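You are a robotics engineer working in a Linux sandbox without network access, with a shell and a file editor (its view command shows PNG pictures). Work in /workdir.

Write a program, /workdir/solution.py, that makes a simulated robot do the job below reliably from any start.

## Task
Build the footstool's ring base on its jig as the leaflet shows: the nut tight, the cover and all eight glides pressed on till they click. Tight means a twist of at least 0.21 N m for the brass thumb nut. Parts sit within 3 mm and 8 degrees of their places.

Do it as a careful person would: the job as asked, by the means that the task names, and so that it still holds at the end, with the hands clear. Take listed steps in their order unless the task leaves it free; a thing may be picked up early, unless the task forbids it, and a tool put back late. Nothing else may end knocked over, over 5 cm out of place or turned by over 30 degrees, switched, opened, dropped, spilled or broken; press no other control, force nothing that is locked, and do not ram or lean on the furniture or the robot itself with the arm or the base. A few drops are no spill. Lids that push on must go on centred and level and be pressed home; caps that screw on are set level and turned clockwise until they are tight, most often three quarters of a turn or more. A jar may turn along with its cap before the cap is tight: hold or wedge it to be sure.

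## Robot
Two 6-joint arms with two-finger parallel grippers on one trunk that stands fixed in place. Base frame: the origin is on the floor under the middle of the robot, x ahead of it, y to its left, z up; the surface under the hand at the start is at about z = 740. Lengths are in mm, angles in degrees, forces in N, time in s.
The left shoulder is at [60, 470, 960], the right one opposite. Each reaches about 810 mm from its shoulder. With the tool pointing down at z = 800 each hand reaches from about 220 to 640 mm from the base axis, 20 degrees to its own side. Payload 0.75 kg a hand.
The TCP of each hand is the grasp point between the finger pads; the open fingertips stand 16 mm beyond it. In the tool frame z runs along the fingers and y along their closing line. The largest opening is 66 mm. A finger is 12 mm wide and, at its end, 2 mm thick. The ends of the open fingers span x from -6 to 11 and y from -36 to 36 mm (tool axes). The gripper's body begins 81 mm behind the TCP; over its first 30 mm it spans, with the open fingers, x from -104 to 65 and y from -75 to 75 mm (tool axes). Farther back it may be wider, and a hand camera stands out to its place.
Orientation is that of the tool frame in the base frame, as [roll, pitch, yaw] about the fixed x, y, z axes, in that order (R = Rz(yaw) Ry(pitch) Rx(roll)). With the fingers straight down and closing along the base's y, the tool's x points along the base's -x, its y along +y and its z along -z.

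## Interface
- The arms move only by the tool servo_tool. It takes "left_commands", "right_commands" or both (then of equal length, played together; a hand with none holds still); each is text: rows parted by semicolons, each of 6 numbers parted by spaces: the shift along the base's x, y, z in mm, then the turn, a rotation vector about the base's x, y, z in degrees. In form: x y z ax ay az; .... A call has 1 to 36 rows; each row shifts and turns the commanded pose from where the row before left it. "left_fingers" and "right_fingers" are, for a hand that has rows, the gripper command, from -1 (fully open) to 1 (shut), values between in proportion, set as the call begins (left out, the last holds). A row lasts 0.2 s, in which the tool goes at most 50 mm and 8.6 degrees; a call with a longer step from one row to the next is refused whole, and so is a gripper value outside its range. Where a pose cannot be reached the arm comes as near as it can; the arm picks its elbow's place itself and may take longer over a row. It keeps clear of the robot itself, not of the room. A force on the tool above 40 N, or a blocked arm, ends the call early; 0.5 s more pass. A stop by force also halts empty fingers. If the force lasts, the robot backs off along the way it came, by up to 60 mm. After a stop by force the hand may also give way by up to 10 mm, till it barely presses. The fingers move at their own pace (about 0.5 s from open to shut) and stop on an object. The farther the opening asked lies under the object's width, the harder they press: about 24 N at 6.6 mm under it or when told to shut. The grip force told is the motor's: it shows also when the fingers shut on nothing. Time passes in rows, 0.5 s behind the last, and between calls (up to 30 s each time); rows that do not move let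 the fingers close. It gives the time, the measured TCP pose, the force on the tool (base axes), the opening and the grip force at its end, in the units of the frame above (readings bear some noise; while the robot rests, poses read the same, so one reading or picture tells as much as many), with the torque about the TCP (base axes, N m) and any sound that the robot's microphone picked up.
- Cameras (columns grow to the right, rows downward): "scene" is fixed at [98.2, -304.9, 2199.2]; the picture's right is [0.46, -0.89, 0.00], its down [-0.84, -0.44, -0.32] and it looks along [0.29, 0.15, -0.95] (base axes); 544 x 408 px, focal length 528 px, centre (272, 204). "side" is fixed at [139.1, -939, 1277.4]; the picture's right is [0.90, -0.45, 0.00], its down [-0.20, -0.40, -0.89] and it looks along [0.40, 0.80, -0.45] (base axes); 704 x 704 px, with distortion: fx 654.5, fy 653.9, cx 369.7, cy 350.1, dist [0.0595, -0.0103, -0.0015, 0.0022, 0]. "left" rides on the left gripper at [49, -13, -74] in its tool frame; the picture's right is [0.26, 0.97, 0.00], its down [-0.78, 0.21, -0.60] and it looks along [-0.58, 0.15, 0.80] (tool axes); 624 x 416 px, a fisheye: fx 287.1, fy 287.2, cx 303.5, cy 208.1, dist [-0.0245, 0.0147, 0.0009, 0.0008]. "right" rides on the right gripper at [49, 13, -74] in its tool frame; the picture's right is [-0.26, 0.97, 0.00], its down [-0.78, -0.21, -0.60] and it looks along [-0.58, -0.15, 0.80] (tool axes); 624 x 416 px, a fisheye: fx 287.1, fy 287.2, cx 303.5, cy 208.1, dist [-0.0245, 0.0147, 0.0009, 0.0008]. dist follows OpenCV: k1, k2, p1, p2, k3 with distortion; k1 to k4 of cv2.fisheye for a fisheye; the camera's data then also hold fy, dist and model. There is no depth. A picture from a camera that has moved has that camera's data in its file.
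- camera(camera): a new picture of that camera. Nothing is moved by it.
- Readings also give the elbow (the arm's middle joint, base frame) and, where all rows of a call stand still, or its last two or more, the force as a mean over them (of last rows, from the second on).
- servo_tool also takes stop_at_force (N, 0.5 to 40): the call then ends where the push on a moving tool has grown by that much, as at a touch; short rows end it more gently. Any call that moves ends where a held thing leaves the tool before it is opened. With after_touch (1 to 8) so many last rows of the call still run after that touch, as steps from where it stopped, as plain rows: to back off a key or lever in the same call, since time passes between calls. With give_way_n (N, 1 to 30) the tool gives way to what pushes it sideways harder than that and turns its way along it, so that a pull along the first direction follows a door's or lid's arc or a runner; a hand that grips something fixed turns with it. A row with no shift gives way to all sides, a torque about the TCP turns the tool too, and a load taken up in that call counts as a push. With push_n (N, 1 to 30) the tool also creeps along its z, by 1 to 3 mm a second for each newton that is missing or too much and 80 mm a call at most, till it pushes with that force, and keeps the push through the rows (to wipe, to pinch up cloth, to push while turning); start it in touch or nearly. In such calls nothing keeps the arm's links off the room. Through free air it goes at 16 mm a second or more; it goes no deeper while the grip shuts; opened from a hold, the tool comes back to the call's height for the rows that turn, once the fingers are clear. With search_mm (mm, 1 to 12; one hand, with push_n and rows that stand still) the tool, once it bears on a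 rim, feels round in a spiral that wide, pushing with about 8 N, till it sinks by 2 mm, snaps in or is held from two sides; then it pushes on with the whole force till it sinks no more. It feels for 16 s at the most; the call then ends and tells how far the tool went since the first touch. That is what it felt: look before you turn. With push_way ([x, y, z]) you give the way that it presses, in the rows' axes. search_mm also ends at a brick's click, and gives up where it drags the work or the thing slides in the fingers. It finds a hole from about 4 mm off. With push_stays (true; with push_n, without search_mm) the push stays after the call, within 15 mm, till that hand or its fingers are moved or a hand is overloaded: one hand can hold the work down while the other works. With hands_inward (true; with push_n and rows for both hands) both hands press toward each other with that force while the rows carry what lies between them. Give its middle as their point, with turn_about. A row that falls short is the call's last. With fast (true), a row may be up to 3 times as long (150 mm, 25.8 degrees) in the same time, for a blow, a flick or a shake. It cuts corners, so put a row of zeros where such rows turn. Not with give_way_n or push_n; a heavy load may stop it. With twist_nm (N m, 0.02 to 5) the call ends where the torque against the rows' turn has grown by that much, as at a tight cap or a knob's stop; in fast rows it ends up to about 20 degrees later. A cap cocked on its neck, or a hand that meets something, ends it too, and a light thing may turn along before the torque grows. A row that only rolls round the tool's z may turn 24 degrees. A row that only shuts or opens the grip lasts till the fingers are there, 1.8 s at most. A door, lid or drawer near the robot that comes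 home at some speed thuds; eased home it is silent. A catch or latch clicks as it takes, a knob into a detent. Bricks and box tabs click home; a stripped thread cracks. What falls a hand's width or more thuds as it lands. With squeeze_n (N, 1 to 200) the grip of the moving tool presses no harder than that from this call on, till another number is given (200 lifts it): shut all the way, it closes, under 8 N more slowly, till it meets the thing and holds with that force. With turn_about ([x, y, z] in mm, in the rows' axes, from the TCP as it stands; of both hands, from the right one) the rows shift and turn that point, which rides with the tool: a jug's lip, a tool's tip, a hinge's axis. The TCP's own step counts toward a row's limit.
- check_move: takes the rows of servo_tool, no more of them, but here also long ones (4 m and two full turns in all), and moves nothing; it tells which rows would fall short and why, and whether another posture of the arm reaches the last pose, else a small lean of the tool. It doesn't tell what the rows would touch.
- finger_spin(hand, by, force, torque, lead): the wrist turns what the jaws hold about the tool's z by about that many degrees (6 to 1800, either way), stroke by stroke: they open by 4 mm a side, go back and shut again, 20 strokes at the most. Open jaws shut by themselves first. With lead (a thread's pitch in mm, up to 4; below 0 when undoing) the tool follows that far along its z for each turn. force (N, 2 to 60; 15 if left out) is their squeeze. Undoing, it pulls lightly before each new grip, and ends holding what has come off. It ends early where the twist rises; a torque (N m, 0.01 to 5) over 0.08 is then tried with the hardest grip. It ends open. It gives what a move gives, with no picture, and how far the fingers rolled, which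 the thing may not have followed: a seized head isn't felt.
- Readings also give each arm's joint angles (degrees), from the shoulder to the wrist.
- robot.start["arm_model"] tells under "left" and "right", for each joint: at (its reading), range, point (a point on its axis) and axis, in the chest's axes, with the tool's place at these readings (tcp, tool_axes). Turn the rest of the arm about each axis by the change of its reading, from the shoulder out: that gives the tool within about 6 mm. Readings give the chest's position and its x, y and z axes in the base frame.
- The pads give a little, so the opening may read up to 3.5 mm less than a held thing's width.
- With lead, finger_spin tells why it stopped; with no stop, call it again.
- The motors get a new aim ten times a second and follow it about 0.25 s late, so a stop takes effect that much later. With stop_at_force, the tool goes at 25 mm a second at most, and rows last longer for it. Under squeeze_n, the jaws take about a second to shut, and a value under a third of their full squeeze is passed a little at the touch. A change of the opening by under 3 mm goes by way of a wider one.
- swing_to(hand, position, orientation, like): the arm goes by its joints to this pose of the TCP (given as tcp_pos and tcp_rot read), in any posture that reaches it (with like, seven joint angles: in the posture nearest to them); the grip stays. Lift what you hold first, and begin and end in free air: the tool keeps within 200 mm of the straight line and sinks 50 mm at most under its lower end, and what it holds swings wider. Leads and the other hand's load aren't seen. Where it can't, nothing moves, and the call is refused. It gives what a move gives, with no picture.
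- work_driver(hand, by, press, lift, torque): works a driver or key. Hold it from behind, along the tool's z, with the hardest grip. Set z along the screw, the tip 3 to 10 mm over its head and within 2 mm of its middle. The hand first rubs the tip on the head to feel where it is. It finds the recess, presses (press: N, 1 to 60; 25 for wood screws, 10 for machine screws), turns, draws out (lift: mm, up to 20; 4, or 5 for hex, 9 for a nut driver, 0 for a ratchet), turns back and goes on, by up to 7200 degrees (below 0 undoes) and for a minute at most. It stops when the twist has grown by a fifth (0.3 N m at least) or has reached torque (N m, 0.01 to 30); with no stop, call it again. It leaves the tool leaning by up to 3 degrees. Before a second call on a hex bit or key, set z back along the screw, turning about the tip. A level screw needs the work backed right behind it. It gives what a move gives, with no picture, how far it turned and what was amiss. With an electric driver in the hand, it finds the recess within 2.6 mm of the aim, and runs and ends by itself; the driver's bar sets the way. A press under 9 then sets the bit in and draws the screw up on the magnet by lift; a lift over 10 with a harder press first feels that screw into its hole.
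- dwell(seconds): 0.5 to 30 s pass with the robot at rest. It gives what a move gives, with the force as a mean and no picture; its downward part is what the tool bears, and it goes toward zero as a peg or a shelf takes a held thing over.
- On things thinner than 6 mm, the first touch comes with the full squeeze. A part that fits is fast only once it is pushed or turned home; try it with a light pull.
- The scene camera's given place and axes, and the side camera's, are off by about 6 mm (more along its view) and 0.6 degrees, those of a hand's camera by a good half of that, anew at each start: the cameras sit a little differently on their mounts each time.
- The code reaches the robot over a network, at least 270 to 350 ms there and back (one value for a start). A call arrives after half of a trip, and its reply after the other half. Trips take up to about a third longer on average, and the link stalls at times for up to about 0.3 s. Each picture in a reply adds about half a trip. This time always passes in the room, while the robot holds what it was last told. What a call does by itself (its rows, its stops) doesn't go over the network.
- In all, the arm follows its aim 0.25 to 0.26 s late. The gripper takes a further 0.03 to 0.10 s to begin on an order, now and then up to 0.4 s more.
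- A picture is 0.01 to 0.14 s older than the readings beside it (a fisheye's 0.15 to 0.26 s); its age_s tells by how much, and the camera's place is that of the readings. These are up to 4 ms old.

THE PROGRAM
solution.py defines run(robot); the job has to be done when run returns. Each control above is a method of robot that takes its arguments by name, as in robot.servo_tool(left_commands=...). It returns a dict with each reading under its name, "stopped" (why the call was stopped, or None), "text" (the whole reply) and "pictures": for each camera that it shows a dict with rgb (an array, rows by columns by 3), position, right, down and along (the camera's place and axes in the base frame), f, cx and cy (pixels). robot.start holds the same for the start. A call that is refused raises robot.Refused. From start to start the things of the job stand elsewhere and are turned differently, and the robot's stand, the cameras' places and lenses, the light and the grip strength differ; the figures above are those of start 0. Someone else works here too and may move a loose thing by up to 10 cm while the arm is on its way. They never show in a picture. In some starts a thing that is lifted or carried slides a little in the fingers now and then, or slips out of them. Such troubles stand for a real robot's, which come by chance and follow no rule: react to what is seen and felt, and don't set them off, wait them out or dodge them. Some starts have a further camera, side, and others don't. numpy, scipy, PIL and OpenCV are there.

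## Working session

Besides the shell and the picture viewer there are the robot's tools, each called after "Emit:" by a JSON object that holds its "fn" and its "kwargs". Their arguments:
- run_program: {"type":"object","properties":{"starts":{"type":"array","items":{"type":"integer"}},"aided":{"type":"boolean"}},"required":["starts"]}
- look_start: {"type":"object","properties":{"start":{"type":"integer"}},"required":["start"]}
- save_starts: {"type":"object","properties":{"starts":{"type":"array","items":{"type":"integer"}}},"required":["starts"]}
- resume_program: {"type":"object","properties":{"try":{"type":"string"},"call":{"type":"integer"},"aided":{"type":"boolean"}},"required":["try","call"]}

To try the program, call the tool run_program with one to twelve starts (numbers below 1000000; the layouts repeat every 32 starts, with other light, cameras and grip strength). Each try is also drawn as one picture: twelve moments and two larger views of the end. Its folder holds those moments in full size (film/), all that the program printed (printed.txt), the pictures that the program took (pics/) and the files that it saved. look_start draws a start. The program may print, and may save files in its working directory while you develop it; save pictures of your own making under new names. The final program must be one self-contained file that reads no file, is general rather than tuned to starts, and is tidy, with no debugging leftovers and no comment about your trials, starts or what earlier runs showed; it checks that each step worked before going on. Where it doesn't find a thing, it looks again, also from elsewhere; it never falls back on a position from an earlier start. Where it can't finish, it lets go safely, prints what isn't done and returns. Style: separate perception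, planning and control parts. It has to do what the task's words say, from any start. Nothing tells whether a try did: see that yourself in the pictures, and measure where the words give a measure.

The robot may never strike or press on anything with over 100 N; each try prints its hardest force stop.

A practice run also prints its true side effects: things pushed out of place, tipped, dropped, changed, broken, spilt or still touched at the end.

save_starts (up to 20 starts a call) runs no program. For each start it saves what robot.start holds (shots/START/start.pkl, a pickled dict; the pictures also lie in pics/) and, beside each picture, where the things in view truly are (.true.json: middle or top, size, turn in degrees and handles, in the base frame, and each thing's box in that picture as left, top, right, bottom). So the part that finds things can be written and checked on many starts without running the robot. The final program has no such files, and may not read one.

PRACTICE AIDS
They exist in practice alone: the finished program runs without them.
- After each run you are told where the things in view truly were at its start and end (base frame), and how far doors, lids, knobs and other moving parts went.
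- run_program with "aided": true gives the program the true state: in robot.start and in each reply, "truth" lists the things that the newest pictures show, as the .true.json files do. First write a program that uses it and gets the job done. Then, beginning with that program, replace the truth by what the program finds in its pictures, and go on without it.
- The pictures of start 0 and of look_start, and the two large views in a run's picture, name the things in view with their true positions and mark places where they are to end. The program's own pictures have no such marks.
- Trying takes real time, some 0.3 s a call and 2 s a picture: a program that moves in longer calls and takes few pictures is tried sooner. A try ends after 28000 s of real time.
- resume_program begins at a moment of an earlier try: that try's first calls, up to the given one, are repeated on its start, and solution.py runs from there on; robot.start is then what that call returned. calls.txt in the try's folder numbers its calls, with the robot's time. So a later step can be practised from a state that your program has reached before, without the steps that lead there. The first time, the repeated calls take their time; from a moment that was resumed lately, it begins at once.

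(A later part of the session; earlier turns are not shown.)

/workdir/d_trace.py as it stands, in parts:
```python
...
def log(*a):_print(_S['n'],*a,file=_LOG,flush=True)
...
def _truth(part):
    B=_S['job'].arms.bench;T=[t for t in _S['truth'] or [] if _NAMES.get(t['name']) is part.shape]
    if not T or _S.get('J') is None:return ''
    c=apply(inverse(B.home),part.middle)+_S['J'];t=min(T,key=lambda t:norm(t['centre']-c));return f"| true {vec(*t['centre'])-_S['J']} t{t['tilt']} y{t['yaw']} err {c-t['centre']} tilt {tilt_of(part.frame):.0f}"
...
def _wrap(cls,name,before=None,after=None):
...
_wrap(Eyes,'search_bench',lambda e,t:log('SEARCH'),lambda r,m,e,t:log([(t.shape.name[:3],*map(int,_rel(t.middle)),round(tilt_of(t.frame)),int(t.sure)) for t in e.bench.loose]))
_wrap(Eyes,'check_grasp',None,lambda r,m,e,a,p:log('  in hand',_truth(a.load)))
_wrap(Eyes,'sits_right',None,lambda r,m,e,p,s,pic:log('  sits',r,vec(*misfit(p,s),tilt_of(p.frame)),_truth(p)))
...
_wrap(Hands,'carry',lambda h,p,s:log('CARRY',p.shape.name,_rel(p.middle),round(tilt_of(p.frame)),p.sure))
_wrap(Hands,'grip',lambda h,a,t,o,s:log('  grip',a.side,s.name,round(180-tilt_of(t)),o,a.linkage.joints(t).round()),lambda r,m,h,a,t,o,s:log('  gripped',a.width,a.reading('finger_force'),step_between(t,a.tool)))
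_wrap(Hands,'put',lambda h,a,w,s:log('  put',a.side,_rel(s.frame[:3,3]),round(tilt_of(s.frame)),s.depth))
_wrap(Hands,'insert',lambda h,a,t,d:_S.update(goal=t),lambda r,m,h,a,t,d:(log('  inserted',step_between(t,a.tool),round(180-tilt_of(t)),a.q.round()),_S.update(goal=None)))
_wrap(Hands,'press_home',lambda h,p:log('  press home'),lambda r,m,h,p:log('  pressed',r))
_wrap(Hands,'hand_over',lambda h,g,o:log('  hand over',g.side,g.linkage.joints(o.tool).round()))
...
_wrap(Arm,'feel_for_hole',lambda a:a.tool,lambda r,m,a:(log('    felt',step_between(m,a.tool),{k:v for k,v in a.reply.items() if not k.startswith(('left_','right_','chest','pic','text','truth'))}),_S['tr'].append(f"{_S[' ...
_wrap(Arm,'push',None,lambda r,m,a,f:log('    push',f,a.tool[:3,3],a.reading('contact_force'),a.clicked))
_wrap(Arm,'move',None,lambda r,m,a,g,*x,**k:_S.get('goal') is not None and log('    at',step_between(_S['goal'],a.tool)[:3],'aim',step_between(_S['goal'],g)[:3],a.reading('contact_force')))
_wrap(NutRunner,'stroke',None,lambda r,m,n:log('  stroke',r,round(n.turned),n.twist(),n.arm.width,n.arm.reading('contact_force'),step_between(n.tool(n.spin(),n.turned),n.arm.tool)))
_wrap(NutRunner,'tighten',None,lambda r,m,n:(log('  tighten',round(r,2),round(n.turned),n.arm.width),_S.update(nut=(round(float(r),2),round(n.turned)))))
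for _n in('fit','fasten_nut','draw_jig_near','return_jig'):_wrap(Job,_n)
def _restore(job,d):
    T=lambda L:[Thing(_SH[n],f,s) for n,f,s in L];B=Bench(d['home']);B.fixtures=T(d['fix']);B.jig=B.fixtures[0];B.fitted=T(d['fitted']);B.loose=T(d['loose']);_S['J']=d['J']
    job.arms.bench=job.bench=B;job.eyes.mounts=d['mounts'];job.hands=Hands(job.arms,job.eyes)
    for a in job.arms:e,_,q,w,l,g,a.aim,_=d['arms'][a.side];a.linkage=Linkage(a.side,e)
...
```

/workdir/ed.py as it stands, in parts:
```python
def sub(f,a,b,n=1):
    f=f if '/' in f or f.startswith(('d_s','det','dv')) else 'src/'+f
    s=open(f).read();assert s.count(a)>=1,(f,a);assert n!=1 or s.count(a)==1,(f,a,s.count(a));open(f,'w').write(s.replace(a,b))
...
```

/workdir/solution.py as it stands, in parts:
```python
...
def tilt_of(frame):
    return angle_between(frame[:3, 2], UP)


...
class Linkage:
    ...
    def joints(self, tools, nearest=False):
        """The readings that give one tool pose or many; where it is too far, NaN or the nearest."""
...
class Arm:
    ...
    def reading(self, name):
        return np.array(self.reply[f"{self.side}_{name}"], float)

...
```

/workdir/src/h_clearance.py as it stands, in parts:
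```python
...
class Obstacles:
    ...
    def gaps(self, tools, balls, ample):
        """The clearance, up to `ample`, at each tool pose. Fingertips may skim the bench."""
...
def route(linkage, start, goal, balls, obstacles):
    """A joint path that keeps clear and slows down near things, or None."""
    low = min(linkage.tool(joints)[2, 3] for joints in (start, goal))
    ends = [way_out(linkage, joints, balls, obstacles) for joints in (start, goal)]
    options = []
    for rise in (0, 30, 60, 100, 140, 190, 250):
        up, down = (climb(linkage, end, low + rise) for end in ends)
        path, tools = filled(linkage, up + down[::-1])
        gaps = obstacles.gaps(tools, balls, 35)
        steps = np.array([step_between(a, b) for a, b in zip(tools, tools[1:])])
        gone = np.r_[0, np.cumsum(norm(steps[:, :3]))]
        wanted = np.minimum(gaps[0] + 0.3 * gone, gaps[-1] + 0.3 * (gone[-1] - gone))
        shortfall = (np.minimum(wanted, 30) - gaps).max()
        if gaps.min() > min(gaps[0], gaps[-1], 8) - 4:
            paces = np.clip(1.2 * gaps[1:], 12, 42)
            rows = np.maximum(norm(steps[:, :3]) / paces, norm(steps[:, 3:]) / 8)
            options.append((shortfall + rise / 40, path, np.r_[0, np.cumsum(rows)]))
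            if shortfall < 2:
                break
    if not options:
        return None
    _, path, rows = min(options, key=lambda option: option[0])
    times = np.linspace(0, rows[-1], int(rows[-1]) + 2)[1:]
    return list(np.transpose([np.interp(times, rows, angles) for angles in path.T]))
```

```bash
cd /workdir && echo "{'tries':4}" > cfg.txt && python3 - <<'E'
from ed import *
sub('h_clearance.py',"""        if gaps.min() > min(gaps[0], gaps[-1], 8) - 4:
            paces = np.clip(1.2 * gaps[1:], 12, 42)
""","""        graze = max(min(gaps[0], gaps[-1], 8) - 4 - gaps.min(), 0)
        if graze < 8:
            paces = np.interp(gaps[1:], (-2, 2, 10, 35), (5, 12, 12, 42))
""")
sub('h_clearance.py',"options.append((shortfall + rise / 40, path,","options.append((shortfall + 5 * graze + rise / 40, path,")
f='/workdir/d_trace.py'
sub(f,"_wrap(Hands,'grip',lambda h,a,t,o,s:log('  grip',a.side,s.name,round(180-tilt_of(t)),o,a.linkage.joints(t).round()),lambda r,m,h,a,t,o,s:","_wrap(Hands,'grip',lambda h,a,s,t,o,w:log('  grip',a.side,s.shape.name,round(180-tilt_of(t)),o,w,a.linkage.joints(t).round()),lambda r,m,h,a,s,t,o,w:")
sub(f,",a.reading('contact_force'),a.clicked))",",a.reading('contact_force')))")
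sub(f,"lambda r,m,h,p:log('  pressed',r))","lambda r,m,h,p:log('  pressed',p.clicked))")
sub(f,"log('  in hand',_truth(a.load))","log('  in hand',r,_truth(a.load))")
sub(f,"for _n in('fit','fasten_nut','draw_jig_near','return_jig'):_wrap(Job,_n)","""for _n in('fit','fasten_nut','draw_jig_near','return_jig','look_over','begin'):_wrap(Job,_n)
_wrap(Eyes,'review',lambda e,p,s:log('  REVIEW',p.shape.name),lambda r,m,e,p,s:log('  reviewed',r))
_wrap(Eyes,'displaced',lambda e,p:log('  LOOK OVER'),lambda r,m,e,p:(log('  displaced',[x.shape.name for x in r]),r and _S['tr'].append(f"{_S['n']}:displaced {len(r)}")))
_wrap(Eyes,'check_boards',lambda e,p,pic:log('  tight'))""")
sub(f,"    job.arms.bench=job.bench=B;","    for t in B.fitted:t.clicked=True\n    job.arms.bench=job.bench=B;")
E
python3 build.py d_trace.py && python3 -c "
import solution" && cat src/j_grasps.py src/k_seats.py
```

```text
# ======================================================================================
# Planning: grasps, and the way of a part to its seat
# ======================================================================================

GRIP_WIDTHS = {HUB: [55], LEG: [16.4, 9], DISC: [53], NUT: [31], COVER: [42], GLIDE: [21, 14]}
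RING_WIDTH, RING_OPENING, NUT_OPENING = 24, 38, 44
STAND_OFF = 35
# The tilts, other than upright, at which a part can rest.
TIPPED = {HUB: [84], DISC: [90], NUT: [90], COVER: [90, 180], GLIDE: [90, 180]}


def pinch(point, yaw, pitch, beyond):
    """The tool pose whose pads meet on a point, with the fingertips `beyond` mm past it."""
    return pointing(point, yaw, pitch) @ pose((-PAD_MIDDLE, 0, beyond - FINGERTIP))


def round_grasps(shape):
    """Kinds of grasp across a round part: one for each pitch, and on the hub for each yaw."""
    middle, half = (FLANGE_TOP - 5, 9) if shape is HUB else (shape.height / 2, shape.height / 2)
    period = shape.period or 10
    for pitch, first in itertools.product(range(-177, 180, 6), range(0, period, 10)):
        slant = wrap(pitch, 90 if half > 7 else 180)
        room = min(0.85 * half - 0.4, 6.3) - 5.3 * abs(sind(slant))
        beyond = np.clip(room / cosd(slant), 0, 6)
        tools = [pinch(UP * middle, yaw, pitch, beyond) for yaw in range(first, 360, period)]
        yield tools, np.full(len(tools), max(3 - beyond, 0) / 2), GRIP_WIDTHS[shape][0]
    for width in GRIP_WIDTHS[shape][1:]:  # by its two faces, when it lies on its side
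        for roll in (90, -90):
            tool = pose(UP * middle, rot(EX * roll)) @ pinch(0 * UP, 0, 0, 3)
            yield [turning(UP * yaw) @ tool for yaw in range(0, 360, 10)], np.full(36, 2), width


def leg_grasps():
    """Kinds of grasp on a leg's flanks and on its flats, each with a few sideways leans."""
    leans = vec(0, -7, 7, -14, 14, -20, 20)
    for x, side, pitch, spin in itertools.product(
            range(32, 97, 16), range(0, 360, 90), range(-60, 61, 10), (0, 180)):
        slope = np.degrees(np.arctan(leg_height(x, 1)))
        section = pose((x, 0, leg_height(x)), rot(EY * -slope))
        beyond = (4.5 if side % 180 else 3.5) - 4 * abs(sind(pitch))
        tool = pinch(0 * UP, spin, pitch, beyond)
        yield ([section @ turning(EX * (side + lean)) @ tool for lean in leans],
               (leans / 11) ** 2 + ((x - 64) / 45) ** 2, GRIP_WIDTHS[LEG][side % 180 // 90])


class Grasps:
    """Tool poses in a part's frame, by kind and variant.

    With all variants of a kind, the part lies about the same way in the hand."""

    def __init__(self, shape):
        self.opening = GRIP_WIDTHS[shape][0] + 11
        kinds = leg_grasps() if shape is LEG else round_grasps(shape)
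        tools, costs, widths = map(np.array, zip(*kinds))
        balls = hand_balls(self.opening)
        distances = cKDTree(shape.dots).query(apply_each(tools[:, 0], balls[:, :3]))[0]
        clear = (distances - balls[:, 3]).min(1) > 1.5
        self.tools, self.costs, self.widths = tools[clear], costs[clear], widths[clear]

    def distances(self, grasp):
        """How unlike each grasp is to this one, in about mm."""
        return norm((self.tools - grasp) * (30, 30, 30, 1)).sum(-1)

    def pair_costs(self):
        """For any two kinds, how awkward it is for both hands to hold the part at once."""
        tips, palms = (apply_each(self.tools[:, 0], UP[None] * z)[:, 0] for z in (12, -90))
        apart, wide = norm(tips[:, None] - tips), norm(palms[:, None] - palms)
        costs = 2 * ramp(-wide, -210, -150) ** 2 + ramp(-apart, -45, -30)
        return np.where((apart > 30) & (wide > 150), costs, np.inf)


grasps_of = functools.lru_cache(maxsize=None)(Grasps)


@functools.lru_cache(maxsize=None)
def like_poses(shape):
    """Poses, relative to its seat, in which a part may be let go, and what each one costs."""
    if shape is LEG:
        rolls = np.arange(-6, 7, 2.0)
        return np.array([turning(LEG_CHORD * roll, 3 * UP) for roll in rolls]), (rolls / 4) ** 2
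    yaws = np.arange(0, 360, shape.period or 5)
    return np.array([turning(UP * yaw) for yaw in yaws]), np.zeros(len(yaws))


def backed_off(tool, distance):
    return tool @ pose(-UP * distance)


def strain(linkage, tools, opening, obstacles, in_air=False):
    """How awkward each tool pose is for an arm; infinite where it is out of reach or collides."""
    shape, tools = tools.shape[:-2], tools.reshape(-1, 4, 4)
    slants = np.degrees(np.arccos(np.clip(-tools[:, 2, 2], -1, 1))) * (not in_air)
    costs, good = np.full(len(tools), np.inf), np.flatnonzero(slants < 57)
    joints = linkage.joints(tools[good])
    fine = linkage.allows(joints)
    for near in (shifted(tools[good], 30 * UP), backed_off(tools[good], STAND_OFF)):
        near = linkage.joints(near)
        fine &= linkage.allows(near) & (abs(near - joints).max(1) < 30)
    good, joints = good[fine], joints[fine]
    if len(good):
        margins = np.minimum(joints - linkage.LOW, linkage.HIGH - joints)
        gaps = obstacles.gaps(tools[good], hand_balls(opening), 8)
        for back in (12, 24, STAND_OFF):
            free = gaps > -1
            farther = obstacles.gaps(backed_off(tools[good[free]], back), hand_balls(opening), 8)
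            gaps[free] = np.minimum(gaps[free], farther)
        steepness = tools[good, 2, :3] @ unit(SIGHT_LINE[0] - FINGERTIP * UP)
        costs[good] = ((slants[good] / 44) ** 2 + 2.4 * (1 - steepness) * (not in_air)
                       + 0.7 * (ramp(-margins, -18, 0) ** 2).sum(1) + 0.5 * (joints[:, 5] / 170) ** 2
                       + np.minimum(0.07 / sind((joints[:, 2] - linkage.CRANK) / 2) ** 2, 2.2)
                       + np.where(gaps > -1, ((8 - gaps) / 4) ** 2, np.inf))
    return costs.reshape(shape)


@dataclass(eq=False)
class Seat:
    """A place for a part, on the thing `base`. It slides down into it by `depth`."""
    base: Thing
    local: np.ndarray
    depth: float = 0

    @property
    def frame(self):
        return self.base.frame @ self.local


def free_spots(footprint, radius, shared, bench, linkages, obstacles):
    """Spots with room round a footprint's points: a handy one for each arm, and some for both."""
    x, y = np.mgrid[-192:200:8, -480:560:8]
    spots = apply(bench.home, np.c_[x.ravel(), y.ravel(), 0 * x.ravel()])
    spots[:, 2] = floor_under(spots, obstacles.things)
    points = spots[:, None] + footprint
    room = [obstacles.distances(points + UP * z, radius + 50) - 12 for z in (35, 65, 95)]
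    room += [obstacles.distances(points + 3 * UP, radius + 38), bench.margin(points)]
    room = np.min(room, (0, 2)) - radius
    spots, room = spots[room > 7], room[room > 7]
    reaches = [linkage.reach(spots) for linkage in linkages.values()]
    wishes = [(1, abs(reach - 440) / 4 - room) for reach in reaches]
    for count, costs in wishes + [(shared, np.max(reaches, 0) - 2 * room)]:
        for _ in range(count):
            if np.isfinite(costs).any():
                spot = spots[costs.argmin()]
                costs = np.where(norm(spots - spot) > 65, costs, np.inf)
                yield spot


def resting_places(part, bench, linkages, obstacles):
    """Seats on the bench or its boards where a part can wait."""
    shape = part.shape
    if shape is LEG:
        places = [(spot, rot(UP * yaw) @ rot(EY * 19)) for line in range(0, 180, 30)
                  for spot in free_spots(np.outer(np.linspace(-66, 66, 7), level(line)), 16, 1,
                                         bench, linkages, obstacles) for yaw in (line, line + 180)]
    else:
        radius = 1.1 * norm(shape.mesh.points[:, :2]).max()
        places = []
        for spot in free_spots(np.zeros((1, 3)), radius, 7, bench, linkages, obstacles):
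            turns = attitudes((0,), range(0, shape.period or 1, 30))
            if tilt_of(part.frame) > 60 and bench.margin(spot) > 60:
                turns += attitudes(TIPPED[shape])
            places += [(spot, turn) for turn in turns]
    ground, seats = Thing(None, np.eye(4)), []
    for spot, turn in places:
        lowest = ((shape.mesh.points - shape.middle) @ turn[2]).min()
        seats.append(Seat(ground, centred(shape, spot - UP * lowest, turn).frame))
    return seats


@dataclass
class Pick:
    """The fingers come in `opening` wide and `aside` mm off the middle, and shut to `width`."""
    side: str
    grasp: np.ndarray
    width: float
    opening: float
    aside: float

    def tool(self, part):
        return part.frame @ self.grasp @ pose(EY * self.aside)

    def is_tight(self, part, obstacles):
        return obstacles.gaps(self.tool(part)[None], hand_balls(self.opening), 6)[0] < 5

    def opening_to_look(self, part, obstacles):
        """The widest opening for which there is room at the stand-off."""
        tools = backed_off(self.tool(part), STAND_OFF)[None]
        return max([self.opening] + [opening for opening in (45, 55, WIDEST)
                                     if obstacles.gaps(tools, hand_balls(opening), 9) > 8])

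    def lift(self, part, obstacles):
        """The shift by which to raise the part, as far as there is room above it."""
        tool = self.tool(part)
        shifts = np.outer((28, 20, 13, 7), unit(UP - tool[:3, 1] * tool[2, 1]))
        balls = laden_balls(part.shape, self.grasp, self.width)
        return shifts[obstacles.gaps_along(tool, shifts, balls, 5).argmax()]


@dataclass
class Handover:
    """The giving hand's tool pose, and the other hand's grasp."""
    tool: np.ndarray
    grasp: np.ndarray
    width: float


class Way:
    """The cheapest ways for a part to one of some seats.

    Where no grasp suits both ends, it goes by resting places, or a leg from hand to hand."""

    REGRASP, HANDOVER = 4, 5
    MEETING = vec(420, 0, 1010)
    # Ways to come in round a part: the fingers' play, how far aside, and the cost.
    APPROACHES = (11, 0, 0), (6, 0, 2.5), (7, 3, 3), (7, -3, 3)

    def __init__(self, part, seats, bench, linkages):
        self.part, self.bench, self.linkages = part, bench, linkages
        self.grasps, self.obstacles = grasps_of(part.shape), Obstacles(bench.things(part))
        self.stops = {seat: 0 for seat in seats}  # with what is left to pay from each
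        self.to_go = np.min([self.costs_at(seat.frame, 2).min(2) for seat in seats], 0)
        self.widened = False

    def costs_at(self, frame, fussiness=1, play=11, aside=0):
        """By arm, kind and variant: the cost of holding the part in this pose."""
        tools = frame @ self.grasps.tools @ pose(EY * aside)
        costs = np.tile(fussiness * self.grasps.costs, (2, 1, 1))
        for width in GRIP_WIDTHS[self.part.shape]:
            kinds = self.grasps.widths == width
            costs[:, kinds] += [strain(linkage, tools[kinds], width + play, self.obstacles)
                                for linkage in self.linkages.values()]
        return costs

    def widen(self):
        """Takes resting places and handovers into account."""
        if self.widened:
            return
        self.widened = True
        places = resting_places(self.part, self.bench, self.linkages, self.obstacles)
        tables = [self.costs_at(place.frame).min(2) for place in places]
        risks = [ramp(-self.bench.margin(place.frame[:3, 3]), -60, -20) for place in places]
        for _ in range(4):
            for place, table, risk in zip(places, tables, risks):
                self.stops[place] = self.REGRASP + risk + (table + self.to_go).min()
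                self.to_go = np.minimum(self.to_go, table + self.stops[place])
            if self.part.shape is LEG:
                passed = (self.grasps.pair_costs + self.to_go[::-1, None]).min(2)
                self.to_go = np.minimum(self.to_go, passed + self.HANDOVER)

    def first_grasp(self, like=None):
        """The best pick, or the best one that is much like an earlier one; or None."""
        grasps, sides = self.grasps, list(self.linkages)
        costs = np.array([self.costs_at(self.part.frame, 1, play, aside) + cost
                          for play, aside, cost in self.APPROACHES])
        random = np.random.default_rng(self.part.failures)
        costs += min(self.part.failures, 3) * random.random(costs.shape[1:])
        if like:
            changes = grasps.distances(like.grasp)
            costs += np.where(changes < 40, changes / 15, np.inf)
            costs[:, 1 - sides.index(like.side)] = np.inf
        if (costs + self.to_go[..., None]).min() > costs.min() + self.REGRASP:
            self.widen()
        costs += np.minimum(self.to_go[..., None], 100)
        approach, arm, kind, variant = best = np.unravel_index(costs.argmin(), costs.shape)
        play, aside, _ = self.APPROACHES[approach]
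        if np.isinf(costs[best]):
            return None
        width = grasps.widths[kind]
        return Pick(sides[arm], grasps.tools[kind, variant], width, width + play, aside)

    def release(self, side, grasp, seat):
        """The cost and the tool pose of the best way to bring the held part into a seat."""
        poses, costs = like_poses(self.part.shape)
        tools = seat.frame @ poses @ grasp
        costs = costs + strain(self.linkages[side], tools, self.grasps.opening, self.obstacles)
        return costs.min(), tools[costs.argmin()]

    def release_from(self, joints, side, grasp, seat):
        """The release that is nearest for an arm that stands above the seat, or None."""
        linkage, (poses, costs) = self.linkages[side], like_poses(self.part.shape)
        tools = seat.frame @ poses @ grasp
        above = linkage.joints(shifted(tools, UP * (seat.depth + 12)))
        turns = np.array([norm(step_between(linkage.tool(joints), tool)[3:]) for tool in tools])
        good = (linkage.allows(above, 4) & linkage.allows(linkage.joints(tools), 4)
                & (abs(above - joints).max(1) < 60) & (turns < 35)
                & (self.obstacles.gaps(tools, hand_balls(self.grasps.opening), 1) > -2))
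        return tools[good][(costs + (turns / 6) ** 2)[good].argmin()] if good.any() else None

    def lookout(self, side, grasp, tool, seat):
        """A tool pose above a seat from which the camera sees past the held part, if it can."""
        linkage, shape = self.linkages[side], self.part.shape
        above = shifted(tool, UP * min(seat.depth + 15, 30))
        for shift in (0, 10, 20, 30) if seat.depth and shape is not LEG else ():
            option = shifted(above, -shift * level(heading(tool[:3, 0])))
            held = Thing(shape, option @ inverse(grasp))
            target = seat.frame[None, :3, 3] + UP * (seat.depth + 4)
            if (linkage.allows(linkage.joints(option))
                    and self.obstacles.gaps(option[None], hand_balls(self.grasps.opening), 9) > 8
                    and not hidden(target, apply(option, SIGHT_LINE[0]), [held])[0]):
                return option
        return above

    def next_stop(self, side, grasp):
        """Where the held part goes next: a seat, a resting place, a handover, or None."""
        options = [(self.release(side, grasp, seat)[0] + rest, seat)
                   for seat, rest in self.stops.items() if rest < np.inf]
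        if min(cost for cost, _ in options) > self.REGRASP + 1:
            if not self.widened:
                self.widen()
                return self.next_stop(side, grasp)
            if self.part.shape is LEG:
                options += itertools.islice(self.handovers(side, grasp), 12)
        cost, stop = min(options, key=lambda option: option[0])
        return stop if cost < np.inf else None

    def handovers(self, side, grasp):
        """Ways to pass the held part to the other hand, with their costs, likeliest first."""
        giver = list(self.linkages).index(side)
        kind = self.grasps.distances(grasp).min(1).argmin()
        rests = self.grasps.pair_costs[kind] + self.to_go[1 - giver] + self.HANDOVER
        balls = hand_balls(WIDEST)
        holding = hand_balls(self.grasps.opening)
        for other in np.argsort(rests)[:np.isfinite(rests).sum()]:
            taking = self.grasps.tools[other, 0]
            apart = norm(apply(taking, balls[:, :3])[:, None] - apply(grasp, holding[:, :3]))
            gap = (apart - balls[:, 3:] - holding[:, 3]).min()
            if gap < 12:
                continue
            left, right = (grasp, taking) if giver == 0 else (taking, grasp)
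            lined_up = turning(turn_onto(right[:3, 2] - left[:3, 2], EY)) @ pose(-LEG.middle)
            frames = np.array([pose(self.MEETING, rot(EX * roll)) @ lined_up
                               for roll in range(0, 360, 10)])
            costs = sum(strain(linkage, frames @ tool, WIDEST, self.obstacles, in_air=True)
                        for linkage, tool in zip(self.linkages.values(), (left, right)))
            if costs.min() < np.inf:
                yield (rests[other] + costs.min() / 2 + 20 / gap - 1,
                       Handover(frames[costs.argmin()] @ grasp, taking, self.grasps.widths[other]))


def awkwardness(part, bench):
    """Ranks loose parts: first those on the jig, then those that lie on top, upright and near."""
    points = apply(part.frame, part.shape.dots)
    others = [other for other in bench.loose if other is not part]
    covered = hidden(points[::15], part.middle + 1000 * UP, others).any()
    x, y, z = apply(inverse(bench.jig.frame), part.middle)
    on_work = np.hypot(x, y) < RING_RADIUS + 20 and z > PLATE_TOP + 25
    return (200 * covered - 350 * on_work + 100 * part.failures + min(tilt_of(part.frame), 60)
            - z / 2 + x / 20)


def best_tool(tools, linkages, costs):
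    """The arm's side and the one of the tool poses for which costs(linkage) is least."""
    table = np.array([costs(linkage) for linkage in linkages.values()])
    if np.isinf(table.min()):
        raise Trouble("no arm gets there")
    arm, index = np.unravel_index(table.argmin(), table.shape)
    return list(linkages)[arm], tools[index]


def best_poke(point, linkages, obstacles):
    """The arm's side and the tool pose with which shut fingertips stand on a point."""
    tools = np.array([pinch(point + UP * 5 * sind(pitch), yaw, pitch, 0)
                      for pitch in range(0, 50, 6) for yaw in range(0, 360, 10)])
    return best_tool(tools, linkages, lambda linkage: strain(linkage, tools, 0, obstacles))


def ring_grasp(angle, goal, bench, linkages):
    """The arm's side and the grasp on the ring with which to slide the jig to a goal."""
    spots = [(at, 0.1 * abs(at - angle)) for at in angle + np.arange(-12, 13, 2.0)]
    grasps, costs = map(np.array, zip(*[
        (pinch(level(at) * RING_RADIUS + UP * (RING_TOP - 8), at + side, pitch, 6), cost)
        for at, cost in spots for side in (90, -90) for pitch in range(-40, 41, 10)]))
    jig, obstacles = bench.jig.frame, Obstacles(bench.things())
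    beyond = Obstacles(bench.fixtures[1:])
    way = (goal - jig)[:3, 3]

    def total(linkage):
        across = sind(heading(way) - linkage.outward((jig @ grasps[0])[:3, 3]))
        return (costs + 3 * across ** 2 + strain(linkage, jig @ grasps, RING_OPENING, obstacles)
                + strain(linkage, shifted(jig, way) @ grasps, RING_OPENING, beyond))

    return best_tool(grasps, linkages, total)


def drop_off(part, grasp, linkage, bench):
    """A tool pose that brings a held part down onto a free spot, as near upright as it can."""
    obstacles, linkages = Obstacles(bench.things(part)), {linkage.side: linkage}
    points = apply(inverse(grasp), part.shape.mesh.points)
    tools = []
    for radius in (part.shape.extent, part.shape.extent / 2):
        for spot in free_spots(np.zeros((1, 3)), radius, 0, bench, linkages, obstacles):
            for pitch in range(-30, 46, 5):
                tool = pointing(spot, linkage.outward(spot), pitch)
                offsets = apply(tool, points) - spot
                tools.append(shifted(tool, -vec(*offsets[:, :2].mean(0), offsets[:, 2].min() - 1)))
    tools = np.array(tools).reshape(-1, 4, 4)
    costs = np.arange(len(tools)) / 10 + [tilt_of(tool @ inverse(grasp)) / 5 for tool in tools]
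    return best_tool(tools, linkages, lambda _: costs + strain(
        linkage, shifted(tools, 3 * UP), grasps_of(part.shape).opening, obstacles))[1]
# ======================================================================================
# Planning: the seats of the parts, and where the jig has to stand
# ======================================================================================

LEG_TOP = FLANGE_TOP + 10
NUT_SEAT = LEG_TOP + DISC.height
THREAD_START, THREAD_PITCH = STUD_TOP - 4, 1.25
UPRIGHT_REACH = 588  # from a shoulder, with the fingers straight down over the stud
NEAREST_JIG = 368  # the x of its middle at which its plate still clears the robot's stand


def free_seats(shape, bench):
    """The seats on the jig that still lack a part of this shape."""
    jig = bench.jig
    if shape is HUB:
        seats = [Seat(jig, pose(UP * PLATE_TOP), 11)]
    elif shape is GLIDE:
        seats = [Seat(jig, pose(level(angle) * RING_RADIUS + UP * (RING_TOP + 11)), 8)
                 for angle in range(0, 360, 45)]
    elif shape is LEG:
        seats = [leg_seat(angle, bench) for angle in range(45, 360, 90)]
    else:
        height = {DISC: LEG_TOP, NUT: THREAD_START, COVER: NUT_SEAT + 1}[shape]
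        seats = [Seat(bench.fitted_part(HUB), pose(UP * height), STUD_TOP + 1 - height)]
    taken = [part.frame[:3, 3] for part in bench.fitted if part.shape is shape]
    return [seat for seat in seats if all(norm(seat.frame[:3, 3] - place) > 14 for place in taken)]


def leg_seat(angle, bench):
    """From the hub's pin to the ring's long pin at this angle."""
    hub = inverse(bench.jig.frame) @ bench.fitted_part(HUB).frame
    twist = wrap(heading(hub[:3, 0]), 90)
    inner = hub[:3, 3] * (1, 1, 0) + level(angle + twist) * HUB_PINS
    span = level(angle) * RING_RADIUS - inner
    origin = inner + unit(span) * (norm(span) - LEG_SPAN) / 2 + UP * (PLATE_TOP + FLANGE_TOP)
    return Seat(bench.jig, pose(origin, rot(UP * heading(span))), PIN_TOP - RING_TOP)


def misfit(part, seat):
    """How far a part is off its seat at worst: sideways and upward."""
    ends = [(0, 0, 5), (LEG_SPAN, 0, 45)] if part.shape is LEG else [(0, 0, 0)]
    offsets = apply(inverse(seat.frame) @ part.frame, ends) - ends
    return norm(offsets[:, :2]).max(), offsets[:, 2].max()


def seat_at(part, seats):
    """The one of the seats in or on which a part seems to lie, or None."""
    return next((seat for seat in seats if np.abs(misfit(part, seat)).max() < 7), None)


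def seated(part, seat):
    """The pose of a part that lies level in its seat. Only the hub's play there matters."""
    if part.shape is not HUB:
        return seat.frame
    local = inverse(seat.frame) @ part.frame
    return seat.frame @ pose(np.clip(local[:3, 3], -1, 1) * (1, 1, 0), rot(UP * heading(local[:3, 0])))


@dataclass
class Pull:
    """A slide of the jig by the ring's point at `angle`, and the parts in its way."""
    angle: float
    goal: np.ndarray
    in_the_way: list


def plan_pull(bench, linkages, point, reach):
    """The least slide of the jig that brings a point within a shoulder's reach, or None."""
    def gap(frame, thing):
        points = apply(inverse(frame) @ thing.frame, thing.shape.dots)
        return abs(points[:, :2]).max(1) - PLATE_HALF

    def pushes(frame, thing):
        return gap(frame, thing).min() < min(6, gap(jig, thing).min() - 0.5)

    jig, options = bench.jig.frame, []
    boards = [thing for thing in bench.fixtures if thing.shape in (TRAY, RACK)]
    outside = [part for part in bench.loose if gap(jig, part).mean() > 0]
    for angle in (152, 158, 164, 170, 175, 180, 185, 190):
        in_the_way = [part for part in outside if gap(jig, part).min() < -4]
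        for length in range(10, 170, 5):
            goal = jig @ pose(level(angle) * length)
            in_the_way += [part for part in outside
                           if part not in in_the_way and pushes(goal, part)]
            reaches = [arm.reach(point + (goal - jig)[:3, 3]) for arm in linkages.values()]
            if goal[0, 3] < NEAREST_JIG or bench.margin(goal[:3, 3]) < 70:
                break
            if min(reaches) < reach:
                cost = ((length / 10) ** 2 + sum(part.shape.extent / 2 for part in in_the_way)
                        + 200 * sum(pushes(goal, board) for board in boards)
                        + max(reaches[0] - reach - 8, 0))
                options.append((cost, Pull(angle, goal, in_the_way)))
                break
    return min(options, key=lambda option: option[0], default=(0, None))[1]


def places_aside(part, pull, bench, linkages):
    """Resting places for a part that are clear of the jig before and after a pull."""
    obstacles = Obstacles(bench.things(part) + [Thing(JIG, pull.goal)])
    places = resting_places(part, bench, linkages, obstacles)
    return [place for place in places
            if floor_under(apply(place.frame, [part.shape.middle]), obstacles.things) < TABLE + 10]
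```

Emit:
{"fn": "run_program", "kwargs": {"starts": [0,1,6,10,11,12,13,14], "aided": true}}

```text
start 0: the program ran to its end; ended at 1338 s after 610 calls; force stops 1, the hardest at 40 N; side effects: rb jig was pushed out of place; picture: runs/027_start0/film.png
truly, at the start (base frame, mm): stool leg middle [711.0, 298.0, 749.0], turned 95.0 degrees; stool leg middle [471.0, 313.0, 762.0], turned -55.0 degrees; stool leg middle [558.0, 263.0, 782.0], turned -87.0 degrees; stool leg middle [660.0, 164.0, 750.0], turned 178.0 degrees; stool hub middle [707.0, -270.0, 781.0], turned -152.0 degrees; clamp disc middle [647.0, -381.0, 759.0], turned -90.0 degrees; brass thumb nut middle [545.0, -368.0, 755.0], turned 25.0 degrees; hub cover middle [487.0, -495.0, 750.0], turned -126.0 degrees; ring glide middle [384.0, -247.0, 747.0], turned -72.0 degrees; ring glide middle [435.0, -267.0, 756.0], turned 116.0 degrees; ring glide middle [778.0, -456.0, 747.0], turned 23.0 degrees; ring glide middle [524.0, -210.0, 751.0], turned -173.0 degrees; ring glide middle [393.0, -312.0, 747.0], turned 101.0 degrees; ring glide middle [616.0, -457.0, 747.0], turned -66.0 degrees; ring glide middle [390.0, -426.0, 747.0], turned 51.0 degrees; ring glide middle [576.0, -230.0, 756.0], turned 104.0 degrees
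truly, at the end (base frame, mm): stool leg middle [433.0, 49.0, 819.0], turned 46.0 degrees; stool leg middle [434.0, -70.0, 819.0], turned -44.0 degrees; stool leg middle [314.0, 49.0, 816.0], turned 136.0 degrees; stool leg middle [315.0, -70.0, 816.0], turned -135.0 degrees; stool hub middle [375.0, -11.0, 787.0], turned -91.0 degrees; clamp disc middle [375.0, -12.0, 807.0], turned -56.0 degrees; brass thumb nut middle [374.0, -11.0, 816.0], turned 11.0 degrees; hub cover middle [374.0, -11.0, 821.0], turned 59.0 degrees; ring glide middle [375.0, -156.0, 850.0], turned -72.0 degrees; ring glide middle [272.0, -114.0, 848.0], turned 120.0 degrees; ring glide middle [373.0, 134.0, 850.0], turned 105.0 degrees; ring glide middle [475.0, 93.0, 852.0], turned 126.0 degrees; ring glide middle [229.0, -12.0, 847.0], turned 74.0 degrees; ring glide middle [519.0, -10.0, 853.0], turned -88.0 degrees; ring glide middle [477.0, -112.0, 852.0], turned 113.0 degrees; ring glide middle [270.0, 91.0, 848.0], turned 172.0 degrees
GAVE UP at 20 610 calls 104 pics 110 cpu (0.28, 2170) ['165:felt', '389:felt', '601:the right arm was at the end of its reach', '602:the right arm was at the end of its reach', '603:the right arm was stopped in row 8 (right hand): the force on the ', '609:the jig has moved']

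start 1: the program ran to its end; ended at 1474 s after 665 calls; force stops 0; side effects: none; picture: runs/027_start1/film.png
truly, at the start (base frame, mm): stool leg middle [401.0, 366.0, 753.0], turned 45.0 degrees; stool leg middle [512.0, 400.0, 782.0], turned -117.0 degrees; stool leg middle [697.0, 393.0, 749.0], turned -65.0 degrees; stool leg middle [620.0, 380.0, 782.0], turned -90.0 degrees; stool hub middle [449.0, -404.0, 774.0], turned 10.0 degrees; clamp disc middle [647.0, -281.0, 759.0], turned -90.0 degrees; brass thumb nut middle [606.0, -123.0, 754.0], turned -147.0 degrees; hub cover middle [738.0, -222.0, 750.0], turned -97.0 degrees; ring glide middle [667.0, -367.0, 747.0], turned -53.0 degrees; ring glide middle [384.0, -135.0, 747.0], turned -47.0 degrees; ring glide middle [384.0, -260.0, 747.0], turned 6.0 degrees; ring glide middle [451.0, -273.0, 756.0], turned 123.0 degrees; ring glide middle [362.0, 115.0, 747.0], turned -80.0 degrees; ring glide middle [366.0, -220.0, 747.0], turned -171.0 degrees; ring glide middle [577.0, -420.0, 747.0], turned -66.0 degrees; ring glide middle [472.0, -209.0, 756.0], turned -103.0 degrees
truly, at the end (base frame, mm): stool leg middle [622.0, 142.0, 820.0], turned 48.0 degrees; stool leg middle [504.0, 137.0, 820.0], turned 138.0 degrees; stool leg middle [627.0, 22.0, 820.0], turned -42.0 degrees; stool leg middle [508.0, 18.0, 820.0], turned -133.0 degrees; stool hub middle [565.0, 80.0, 789.0], turned 91.0 degrees; clamp disc middle [566.0, 80.0, 809.0], turned -66.0 degrees; brass thumb nut middle [565.0, 80.0, 819.0], turned -172.0 degrees; hub cover middle [565.0, 80.0, 824.0], turned -34.0 degrees; ring glide middle [710.0, 86.0, 853.0], turned 9.0 degrees; ring glide middle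 [421.0, 73.0, 853.0], turned 54.0 degrees; ring glide middle [572.0, -65.0, 853.0], turned -165.0 degrees; ring glide middle [468.0, -27.0, 853.0], turned -7.0 degrees; ring glide middle [559.0, 224.0, 853.0], turned -114.0 degrees; ring glide middle [672.0, -18.0, 853.0], turned -66.0 degrees; ring glide middle [663.0, 186.0, 853.0], turned -13.0 degrees; ring glide middle [459.0, 177.0, 853.0], turned 73.0 degrees
DONE 665 calls 114 pics 103 cpu (0.29, 2206) ['245:felt', "340:a cover doesn't lie as it did", "352:a cover isn't where it was"]

start 6: the program ran to its end; ended at 1468 s after 658 calls; force stops 0; side effects: none; picture: runs/027_start6/film.png
truly, at the start (base frame, mm): stool leg middle [412.0, 421.0, 761.0], turned -90.0 degrees; stool leg middle [476.0, 433.0, 759.0], turned 97.0 degrees; stool leg middle [586.0, 420.0, 757.0], turned 72.0 degrees; stool leg middle [703.0, 379.0, 749.0], turned 136.0 degrees; stool hub middle [657.0, -176.0, 781.0], turned -43.0 degrees; clamp disc middle [597.0, -281.0, 759.0], turned -90.0 degrees; brass thumb nut middle [502.0, -395.0, 746.0], turned -136.0 degrees; hub cover middle [331.0, -208.0, 750.0], turned 55.0 degrees; ring glide middle [367.0, -362.0, 747.0], turned -81.0 degrees; ring glide middle [528.0, -273.0, 756.0], turned -61.0 degrees; ring glide middle [499.0, -193.0, 756.0], turned 101.0 degrees; ring glide middle [557.0, -118.0, 752.0], turned 137.0 degrees; ring glide middle [553.0, -225.0, 756.0], turned -39.0 degrees; ring glide middle [650.0, -363.0, 747.0], turned -74.0 degrees; ring glide middle [316.0, -84.0, 747.0], turned -60.0 degrees; ring glide middle [460.0, -289.0, 756.0], turned 155.0 degrees
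truly, at the end (base frame, mm): stool leg middle [437.0, 142.0, 820.0], turned 135.0 degrees; stool leg middle [556.0, 142.0, 820.0], turned 45.0 degrees; stool leg middle [437.0, 23.0, 820.0], turned -135.0 degrees; stool leg middle [556.0, 22.0, 820.0], turned -45.0 degrees; stool hub middle [497.0, 83.0, 789.0], turned -2.0 degrees; clamp disc middle [496.0, 83.0, 809.0], turned -6.0 degrees; brass thumb nut middle [497.0, 83.0, 819.0], turned 101.0 degrees; hub cover middle [497.0, 83.0, 824.0], turned -61.0 degrees; ring glide middle [497.0, -62.0, 853.0], turned -111.0 degrees; ring glide middle [599.0, -20.0, 853.0], turned -8.0 degrees; ring glide middle [352.0, 82.0, 853.0], turned 74.0 degrees; ring glide middle [496.0, 228.0, 853.0], turned 52.0 degrees; ring glide middle [394.0, 185.0, 853.0], turned -27.0 degrees; ring glide middle [599.0, 185.0, 853.0], turned 142.0 degrees; ring glide middle [642.0, 83.0, 853.0], turned -100.0 degrees; ring glide middle [394.0, -20.0, 853.0], turned -88.0 degrees
DONE 658 calls 125 pics 125 cpu (0.28, 2170) ['242:no hand gets at the thumb nut', '258:the thumb nut slipped out of the fingers', "264:a thumb nut isn't where it was", "398:a glide doesn't lie as it did", "603:a glide isn't where it was"]

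start 10: the program ran to its end; ended at 1711 s after 795 calls; force stops 0; side effects: none; picture: runs/027_start10/film.png
truly, at the start (base frame, mm): stool leg middle [293.0, 368.0, 752.0], turned -98.0 degrees; stool leg middle [409.0, 323.0, 782.0], turned -90.0 degrees; stool leg middle [580.0, 283.0, 755.0], turned -28.0 degrees; stool leg middle [598.0, 388.0, 755.0], turned 31.0 degrees; stool hub middle [377.0, -374.0, 783.0], turned 71.0 degrees; clamp disc middle [547.0, -331.0, 759.0], turned -90.0 degrees; brass thumb nut middle [696.0, -343.0, 746.0], turned 163.0 degrees; hub cover middle [437.0, -460.0, 750.0], turned 108.0 degrees; ring glide middle [363.0, -308.0, 756.0], turned 141.0 degrees; ring glide middle [267.0, -77.0, 747.0], turned -26.0 degrees; ring glide middle [513.0, -222.0, 756.0], turned -88.0 degrees; ring glide middle [280.0, -265.0, 747.0], turned -154.0 degrees; ring glide middle [637.0, -314.0, 747.0], turned -139.0 degrees; ring glide middle [450.0, -363.0, 756.0], turned 78.0 degrees; ring glide middle [276.0, -340.0, 747.0], turned -36.0 degrees; ring glide middle [497.0, -473.0, 747.0], turned 7.0 degrees
truly, at the end (base frame, mm): stool leg middle [465.0, -303.0, 758.0], turned -150.0 degrees; stool leg middle [373.0, 91.0, 820.0], turned 136.0 degrees; stool leg middle [377.0, -27.0, 820.0], turned -134.0 degrees; stool leg middle [493.0, 94.0, 820.0], turned 46.0 degrees; stool hub middle [434.0, 34.0, 789.0], turned 1.0 degrees; clamp disc middle [547.0, -331.0, 759.0], turned -90.0 degrees; brass thumb nut middle [696.0, -343.0, 746.0], turned 163.0 degrees; hub cover middle [437.0, -460.0, 750.0], turned 108.0 degrees; ring glide middle [363.0, -308.0, 756.0], turned 141.0 degrees; ring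 glide middle [272.0, -153.0, 747.0], turned -12.0 degrees; ring glide middle [573.0, -224.0, 756.0], turned -153.0 degrees; ring glide middle [280.0, -265.0, 747.0], turned -154.0 degrees; ring glide middle [637.0, -314.0, 747.0], turned -139.0 degrees; ring glide middle [450.0, -363.0, 756.0], turned 78.0 degrees; ring glide middle [276.0, -340.0, 747.0], turned -36.0 degrees; ring glide middle [497.0, -473.0, 747.0], turned 7.0 degrees
GAVE UP at 6 795 calls 187 pics 347 cpu None ['134:the hub slipped out of the fingers', "140:a hub isn't where it was", '191:felt']

start 11: the program ran to its end; ended at 1562 s after 746 calls; force stops 4, the hardest at 40 N; side effects: rb jig was pushed out of place; picture: runs/027_start11/film.png
truly, at the start (base frame, mm): stool leg middle [445.0, 417.0, 760.0], turned 82.0 degrees; stool leg middle [509.0, 323.0, 782.0], turned -90.0 degrees; stool leg middle [555.0, 377.0, 758.0], turned 94.0 degrees; stool leg middle [677.0, 347.0, 752.0], turned -124.0 degrees; stool hub middle [754.0, -281.0, 774.0], turned -69.0 degrees; clamp disc middle [647.0, -331.0, 759.0], turned -90.0 degrees; brass thumb nut middle [504.0, -458.0, 746.0], turned -119.0 degrees; hub cover middle [367.0, -345.0, 750.0], turned 61.0 degrees; ring glide middle [558.0, -330.0, 756.0], turned 78.0 degrees; ring glide middle [661.0, -418.0, 747.0], turned -96.0 degrees; ring glide middle [568.0, -290.0, 756.0], turned -84.0 degrees; ring glide middle [490.0, -286.0, 756.0], turned -2.0 degrees; ring glide middle [361.0, 76.0, 747.0], turned 172.0 degrees; ring glide middle [372.0, -242.0, 747.0], turned -41.0 degrees; ring glide middle [425.0, -441.0, 747.0], turned -139.0 degrees; ring glide middle [564.0, -189.0, 756.0], turned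 171.0 degrees
truly, at the end (base frame, mm): stool leg middle [525.0, 109.0, 819.0], turned 46.0 degrees; stool leg middle [406.0, 109.0, 818.0], turned 136.0 degrees; stool leg middle [525.0, -9.0, 819.0], turned -44.0 degrees; stool leg middle [407.0, -9.0, 818.0], turned -134.0 degrees; stool hub middle [466.0, 50.0, 788.0], turned -1.0 degrees; clamp disc middle [465.0, 50.0, 807.0], turned -165.0 degrees; brass thumb nut middle [466.0, 50.0, 817.0], turned -34.0 degrees; hub cover middle [466.0, 50.0, 822.0], turned 18.0 degrees; ring glide middle [569.0, -52.0, 852.0], turned -135.0 degrees; ring glide middle [464.0, 195.0, 851.0], turned 87.0 degrees; ring glide middle [567.0, 153.0, 852.0], turned 71.0 degrees; ring glide middle [467.0, -95.0, 851.0], turned -28.0 degrees; ring glide middle [362.0, 151.0, 850.0], turned -114.0 degrees; ring glide middle [364.0, -54.0, 850.0], turned -37.0 degrees; ring glide middle [320.0, 48.0, 849.0], turned 151.0 degrees; ring glide middle [610.0, 51.0, 853.0], turned 116.0 degrees
GAVE UP at 20 746 calls 113 pics 98 cpu (0.27, 2181) ['444:no hand gets at the glide', '638:the left arm was stopped in row 2 (left hand): the force on the to', '658:the left arm was stopped in row 2 (left hand): the force on the to', '702:the left arm was stopped in row 2 (left hand): the force on the to', '745:the left arm was stopped in row 2 (left hand): the force on the to']

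start 12: the program ran to its end; ended at 257 s after 117 calls; force stops 0; side effects: none; picture: runs/027_start12/film.png
truly, at the start (base frame, mm): stool leg middle [359.0, 442.0, 752.0], turned -43.0 degrees; stool leg middle [459.0, 423.0, 782.0], turned -90.0 degrees; stool leg middle [519.0, 423.0, 782.0], turned -90.0 degrees; stool leg middle [683.0, 398.0, 751.0], turned 19.0 degrees; stool hub middle [668.0, -144.0, 779.0], turned -43.0 degrees; clamp disc middle [597.0, -231.0, 759.0], turned -90.0 degrees; brass thumb nut middle [595.0, -295.0, 752.0], turned -107.0 degrees; hub cover middle [518.0, -355.0, 750.0], turned -178.0 degrees; ring glide middle [587.0, -139.0, 756.0], turned -17.0 degrees; ring glide middle [392.0, -278.0, 756.0], turned 109.0 degrees; ring glide middle [334.0, -129.0, 747.0], turned 46.0 degrees; ring glide middle [486.0, -92.0, 756.0], turned 24.0 degrees; ring glide middle [409.0, -131.0, 756.0], turned -76.0 degrees; ring glide middle [534.0, -200.0, 756.0], turned -153.0 degrees; ring glide middle [453.0, -333.0, 747.0], turned -76.0 degrees; ring glide middle [314.0, -17.0, 747.0], turned -174.0 degrees
truly, at the end (base frame, mm): stool leg middle [359.0, 442.0, 752.0], turned -43.0 degrees; stool leg middle [459.0, 423.0, 782.0], turned -90.0 degrees; stool leg middle [519.0, 423.0, 782.0], turned -90.0 degrees; stool leg middle [683.0, 398.0, 751.0], turned 19.0 degrees; stool hub middle [451.0, -213.0, 783.0], turned 14.0 degrees; clamp disc middle [597.0, -231.0, 759.0], turned -90.0 degrees; brass thumb nut middle [595.0, -295.0, 752.0], turned -107.0 degrees; hub cover middle [518.0, -355.0, 750.0], turned -178.0 degrees; ring glide middle [587.0, -139.0, 756.0], turned -17.0 degrees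; ring glide middle [392.0, -278.0, 756.0], turned 109.0 degrees; ring glide middle [334.0, -129.0, 747.0], turned 46.0 degrees; ring glide middle [486.0, -92.0, 756.0], turned 24.0 degrees; ring glide middle [409.0, -131.0, 756.0], turned -76.0 degrees; ring glide middle [534.0, -200.0, 756.0], turned -153.0 degrees; ring glide middle [453.0, -333.0, 747.0], turned -76.0 degrees; ring glide middle [314.0, -17.0, 747.0], turned -174.0 degrees
GAVE UP at 2 117 calls 35 pics 51 cpu None ['59:the hub lay badly in the hand', '78:the hub lay badly in the hand', '97:the hub lay badly in the hand', '116:the hub lay badly in the hand']

start 13: the program ran to its end; ended at 1566 s after 699 calls; force stops 0; side effects: none; picture: runs/027_start13/film.png
truly, at the start (base frame, mm): stool leg middle [364.0, 503.0, 753.0], turned -35.0 degrees; stool leg middle [459.0, 473.0, 782.0], turned -90.0 degrees; stool leg middle [544.0, 515.0, 763.0], turned -72.0 degrees; stool leg middle [639.0, 438.0, 749.0], turned -87.0 degrees; stool hub middle [636.0, -43.0, 783.0], turned -27.0 degrees; clamp disc middle [597.0, -181.0, 759.0], turned -90.0 degrees; brass thumb nut middle [687.0, -189.0, 746.0], turned 176.0 degrees; hub cover middle [548.0, -302.0, 750.0], turned -162.0 degrees; ring glide middle [728.0, -262.0, 747.0], turned 120.0 degrees; ring glide middle [409.0, -271.0, 747.0], turned 65.0 degrees; ring glide middle [442.0, -318.0, 747.0], turned 63.0 degrees; ring glide middle [333.0, -127.0, 747.0], turned 120.0 degrees; ring glide middle [300.0, 15.0, 747.0], turned -115.0 degrees; ring glide middle [451.0, -220.0, 756.0], turned 164.0 degrees; ring glide middle [375.0, -194.0, 756.0], turned 31.0 degrees; ring glide middle [364.0, -263.0,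 747.0], turned -129.0 degrees
truly, at the end (base frame, mm): stool leg middle [454.0, 114.0, 820.0], turned -135.0 degrees; stool leg middle [454.0, 234.0, 820.0], turned 136.0 degrees; stool leg middle [574.0, 234.0, 820.0], turned 45.0 degrees; stool leg middle [573.0, 114.0, 820.0], turned -45.0 degrees; stool hub middle [514.0, 174.0, 789.0], turned 89.0 degrees; clamp disc middle [514.0, 174.0, 809.0], turned -47.0 degrees; brass thumb nut middle [514.0, 174.0, 819.0], turned -169.0 degrees; hub cover middle [514.0, 174.0, 824.0], turned -62.0 degrees; ring glide middle [617.0, 277.0, 853.0], turned -154.0 degrees; ring glide middle [514.0, 29.0, 853.0], turned 18.0 degrees; ring glide middle [514.0, 319.0, 853.0], turned 83.0 degrees; ring glide middle [659.0, 174.0, 853.0], turned -108.0 degrees; ring glide middle [412.0, 276.0, 853.0], turned -150.0 degrees; ring glide middle [369.0, 174.0, 853.0], turned 154.0 degrees; ring glide middle [412.0, 71.0, 853.0], turned 127.0 degrees; ring glide middle [617.0, 71.0, 853.0], turned 93.0 degrees
DONE 699 calls 128 pics 117 cpu (0.27, 2180) ['388:felt', '451:the fingers missed the glide']

start 14: the program ran to its end; ended at 1422 s after 681 calls; force stops 0; side effects: rb jig was pushed out of place; picture: runs/027_start14/film.png
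truly, at the start (base frame, mm): stool leg middle [339.0, 324.0, 752.0], turned -90.0 degrees; stool leg middle [459.0, 273.0, 782.0], turned -90.0 degrees; stool leg middle [519.0, 273.0, 782.0], turned -90.0 degrees; stool leg middle [579.0, 273.0, 782.0], turned -90.0 degrees; stool hub middle [750.0, -308.0, 774.0], turned 20.0 degrees; clamp disc middle [597.0, -381.0, 759.0], turned -90.0 degrees; brass thumb nut middle [333.0, -280.0, 746.0], turned 88.0 degrees; hub cover middle [427.0, -492.0, 750.0], turned -38.0 degrees; ring glide middle [678.0, -334.0, 747.0], turned 59.0 degrees; ring glide middle [378.0, -259.0, 756.0], turned -131.0 degrees; ring glide middle [608.0, -254.0, 756.0], turned 26.0 degrees; ring glide middle [444.0, -371.0, 756.0], turned 31.0 degrees; ring glide middle [316.0, -105.0, 747.0], turned -159.0 degrees; ring glide middle [697.0, -404.0, 747.0], turned 111.0 degrees; ring glide middle [369.0, -420.0, 756.0], turned 151.0 degrees; ring glide middle [611.0, -463.0, 747.0], turned 79.0 degrees
truly, at the end (base frame, mm): stool leg middle [339.0, 324.0, 752.0], turned -90.0 degrees; stool leg middle [378.0, 28.0, 820.0], turned 135.0 degrees; stool leg middle [496.0, -92.0, 820.0], turned -46.0 degrees; stool leg middle [435.0, 454.0, 749.0], turned -180.0 degrees; stool hub middle [437.0, -32.0, 789.0], turned 89.0 degrees; clamp disc middle [597.0, -381.0, 759.0], turned -90.0 degrees; brass thumb nut middle [333.0, -280.0, 746.0], turned 88.0 degrees; hub cover middle [427.0, -492.0, 750.0], turned -38.0 degrees; ring glide middle [678.0, -334.0, 747.0], turned 59.0 degrees; ring glide middle [378.0, -259.0, 756.0], turned -131.0 degrees; ring glide middle [608.0, -254.0, 756.0], turned 26.0 degrees; ring glide middle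 [444.0, -371.0, 756.0], turned 31.0 degrees; ring glide middle [324.0, -225.0, 747.0], turned -141.0 degrees; ring glide middle [697.0, -404.0, 747.0], turned 111.0 degrees; ring glide middle [369.0, -420.0, 756.0], turned 151.0 degrees; ring glide middle [611.0, -463.0, 747.0], turned 79.0 degrees
GAVE UP at 5 681 calls 153 pics 304 cpu None []
```

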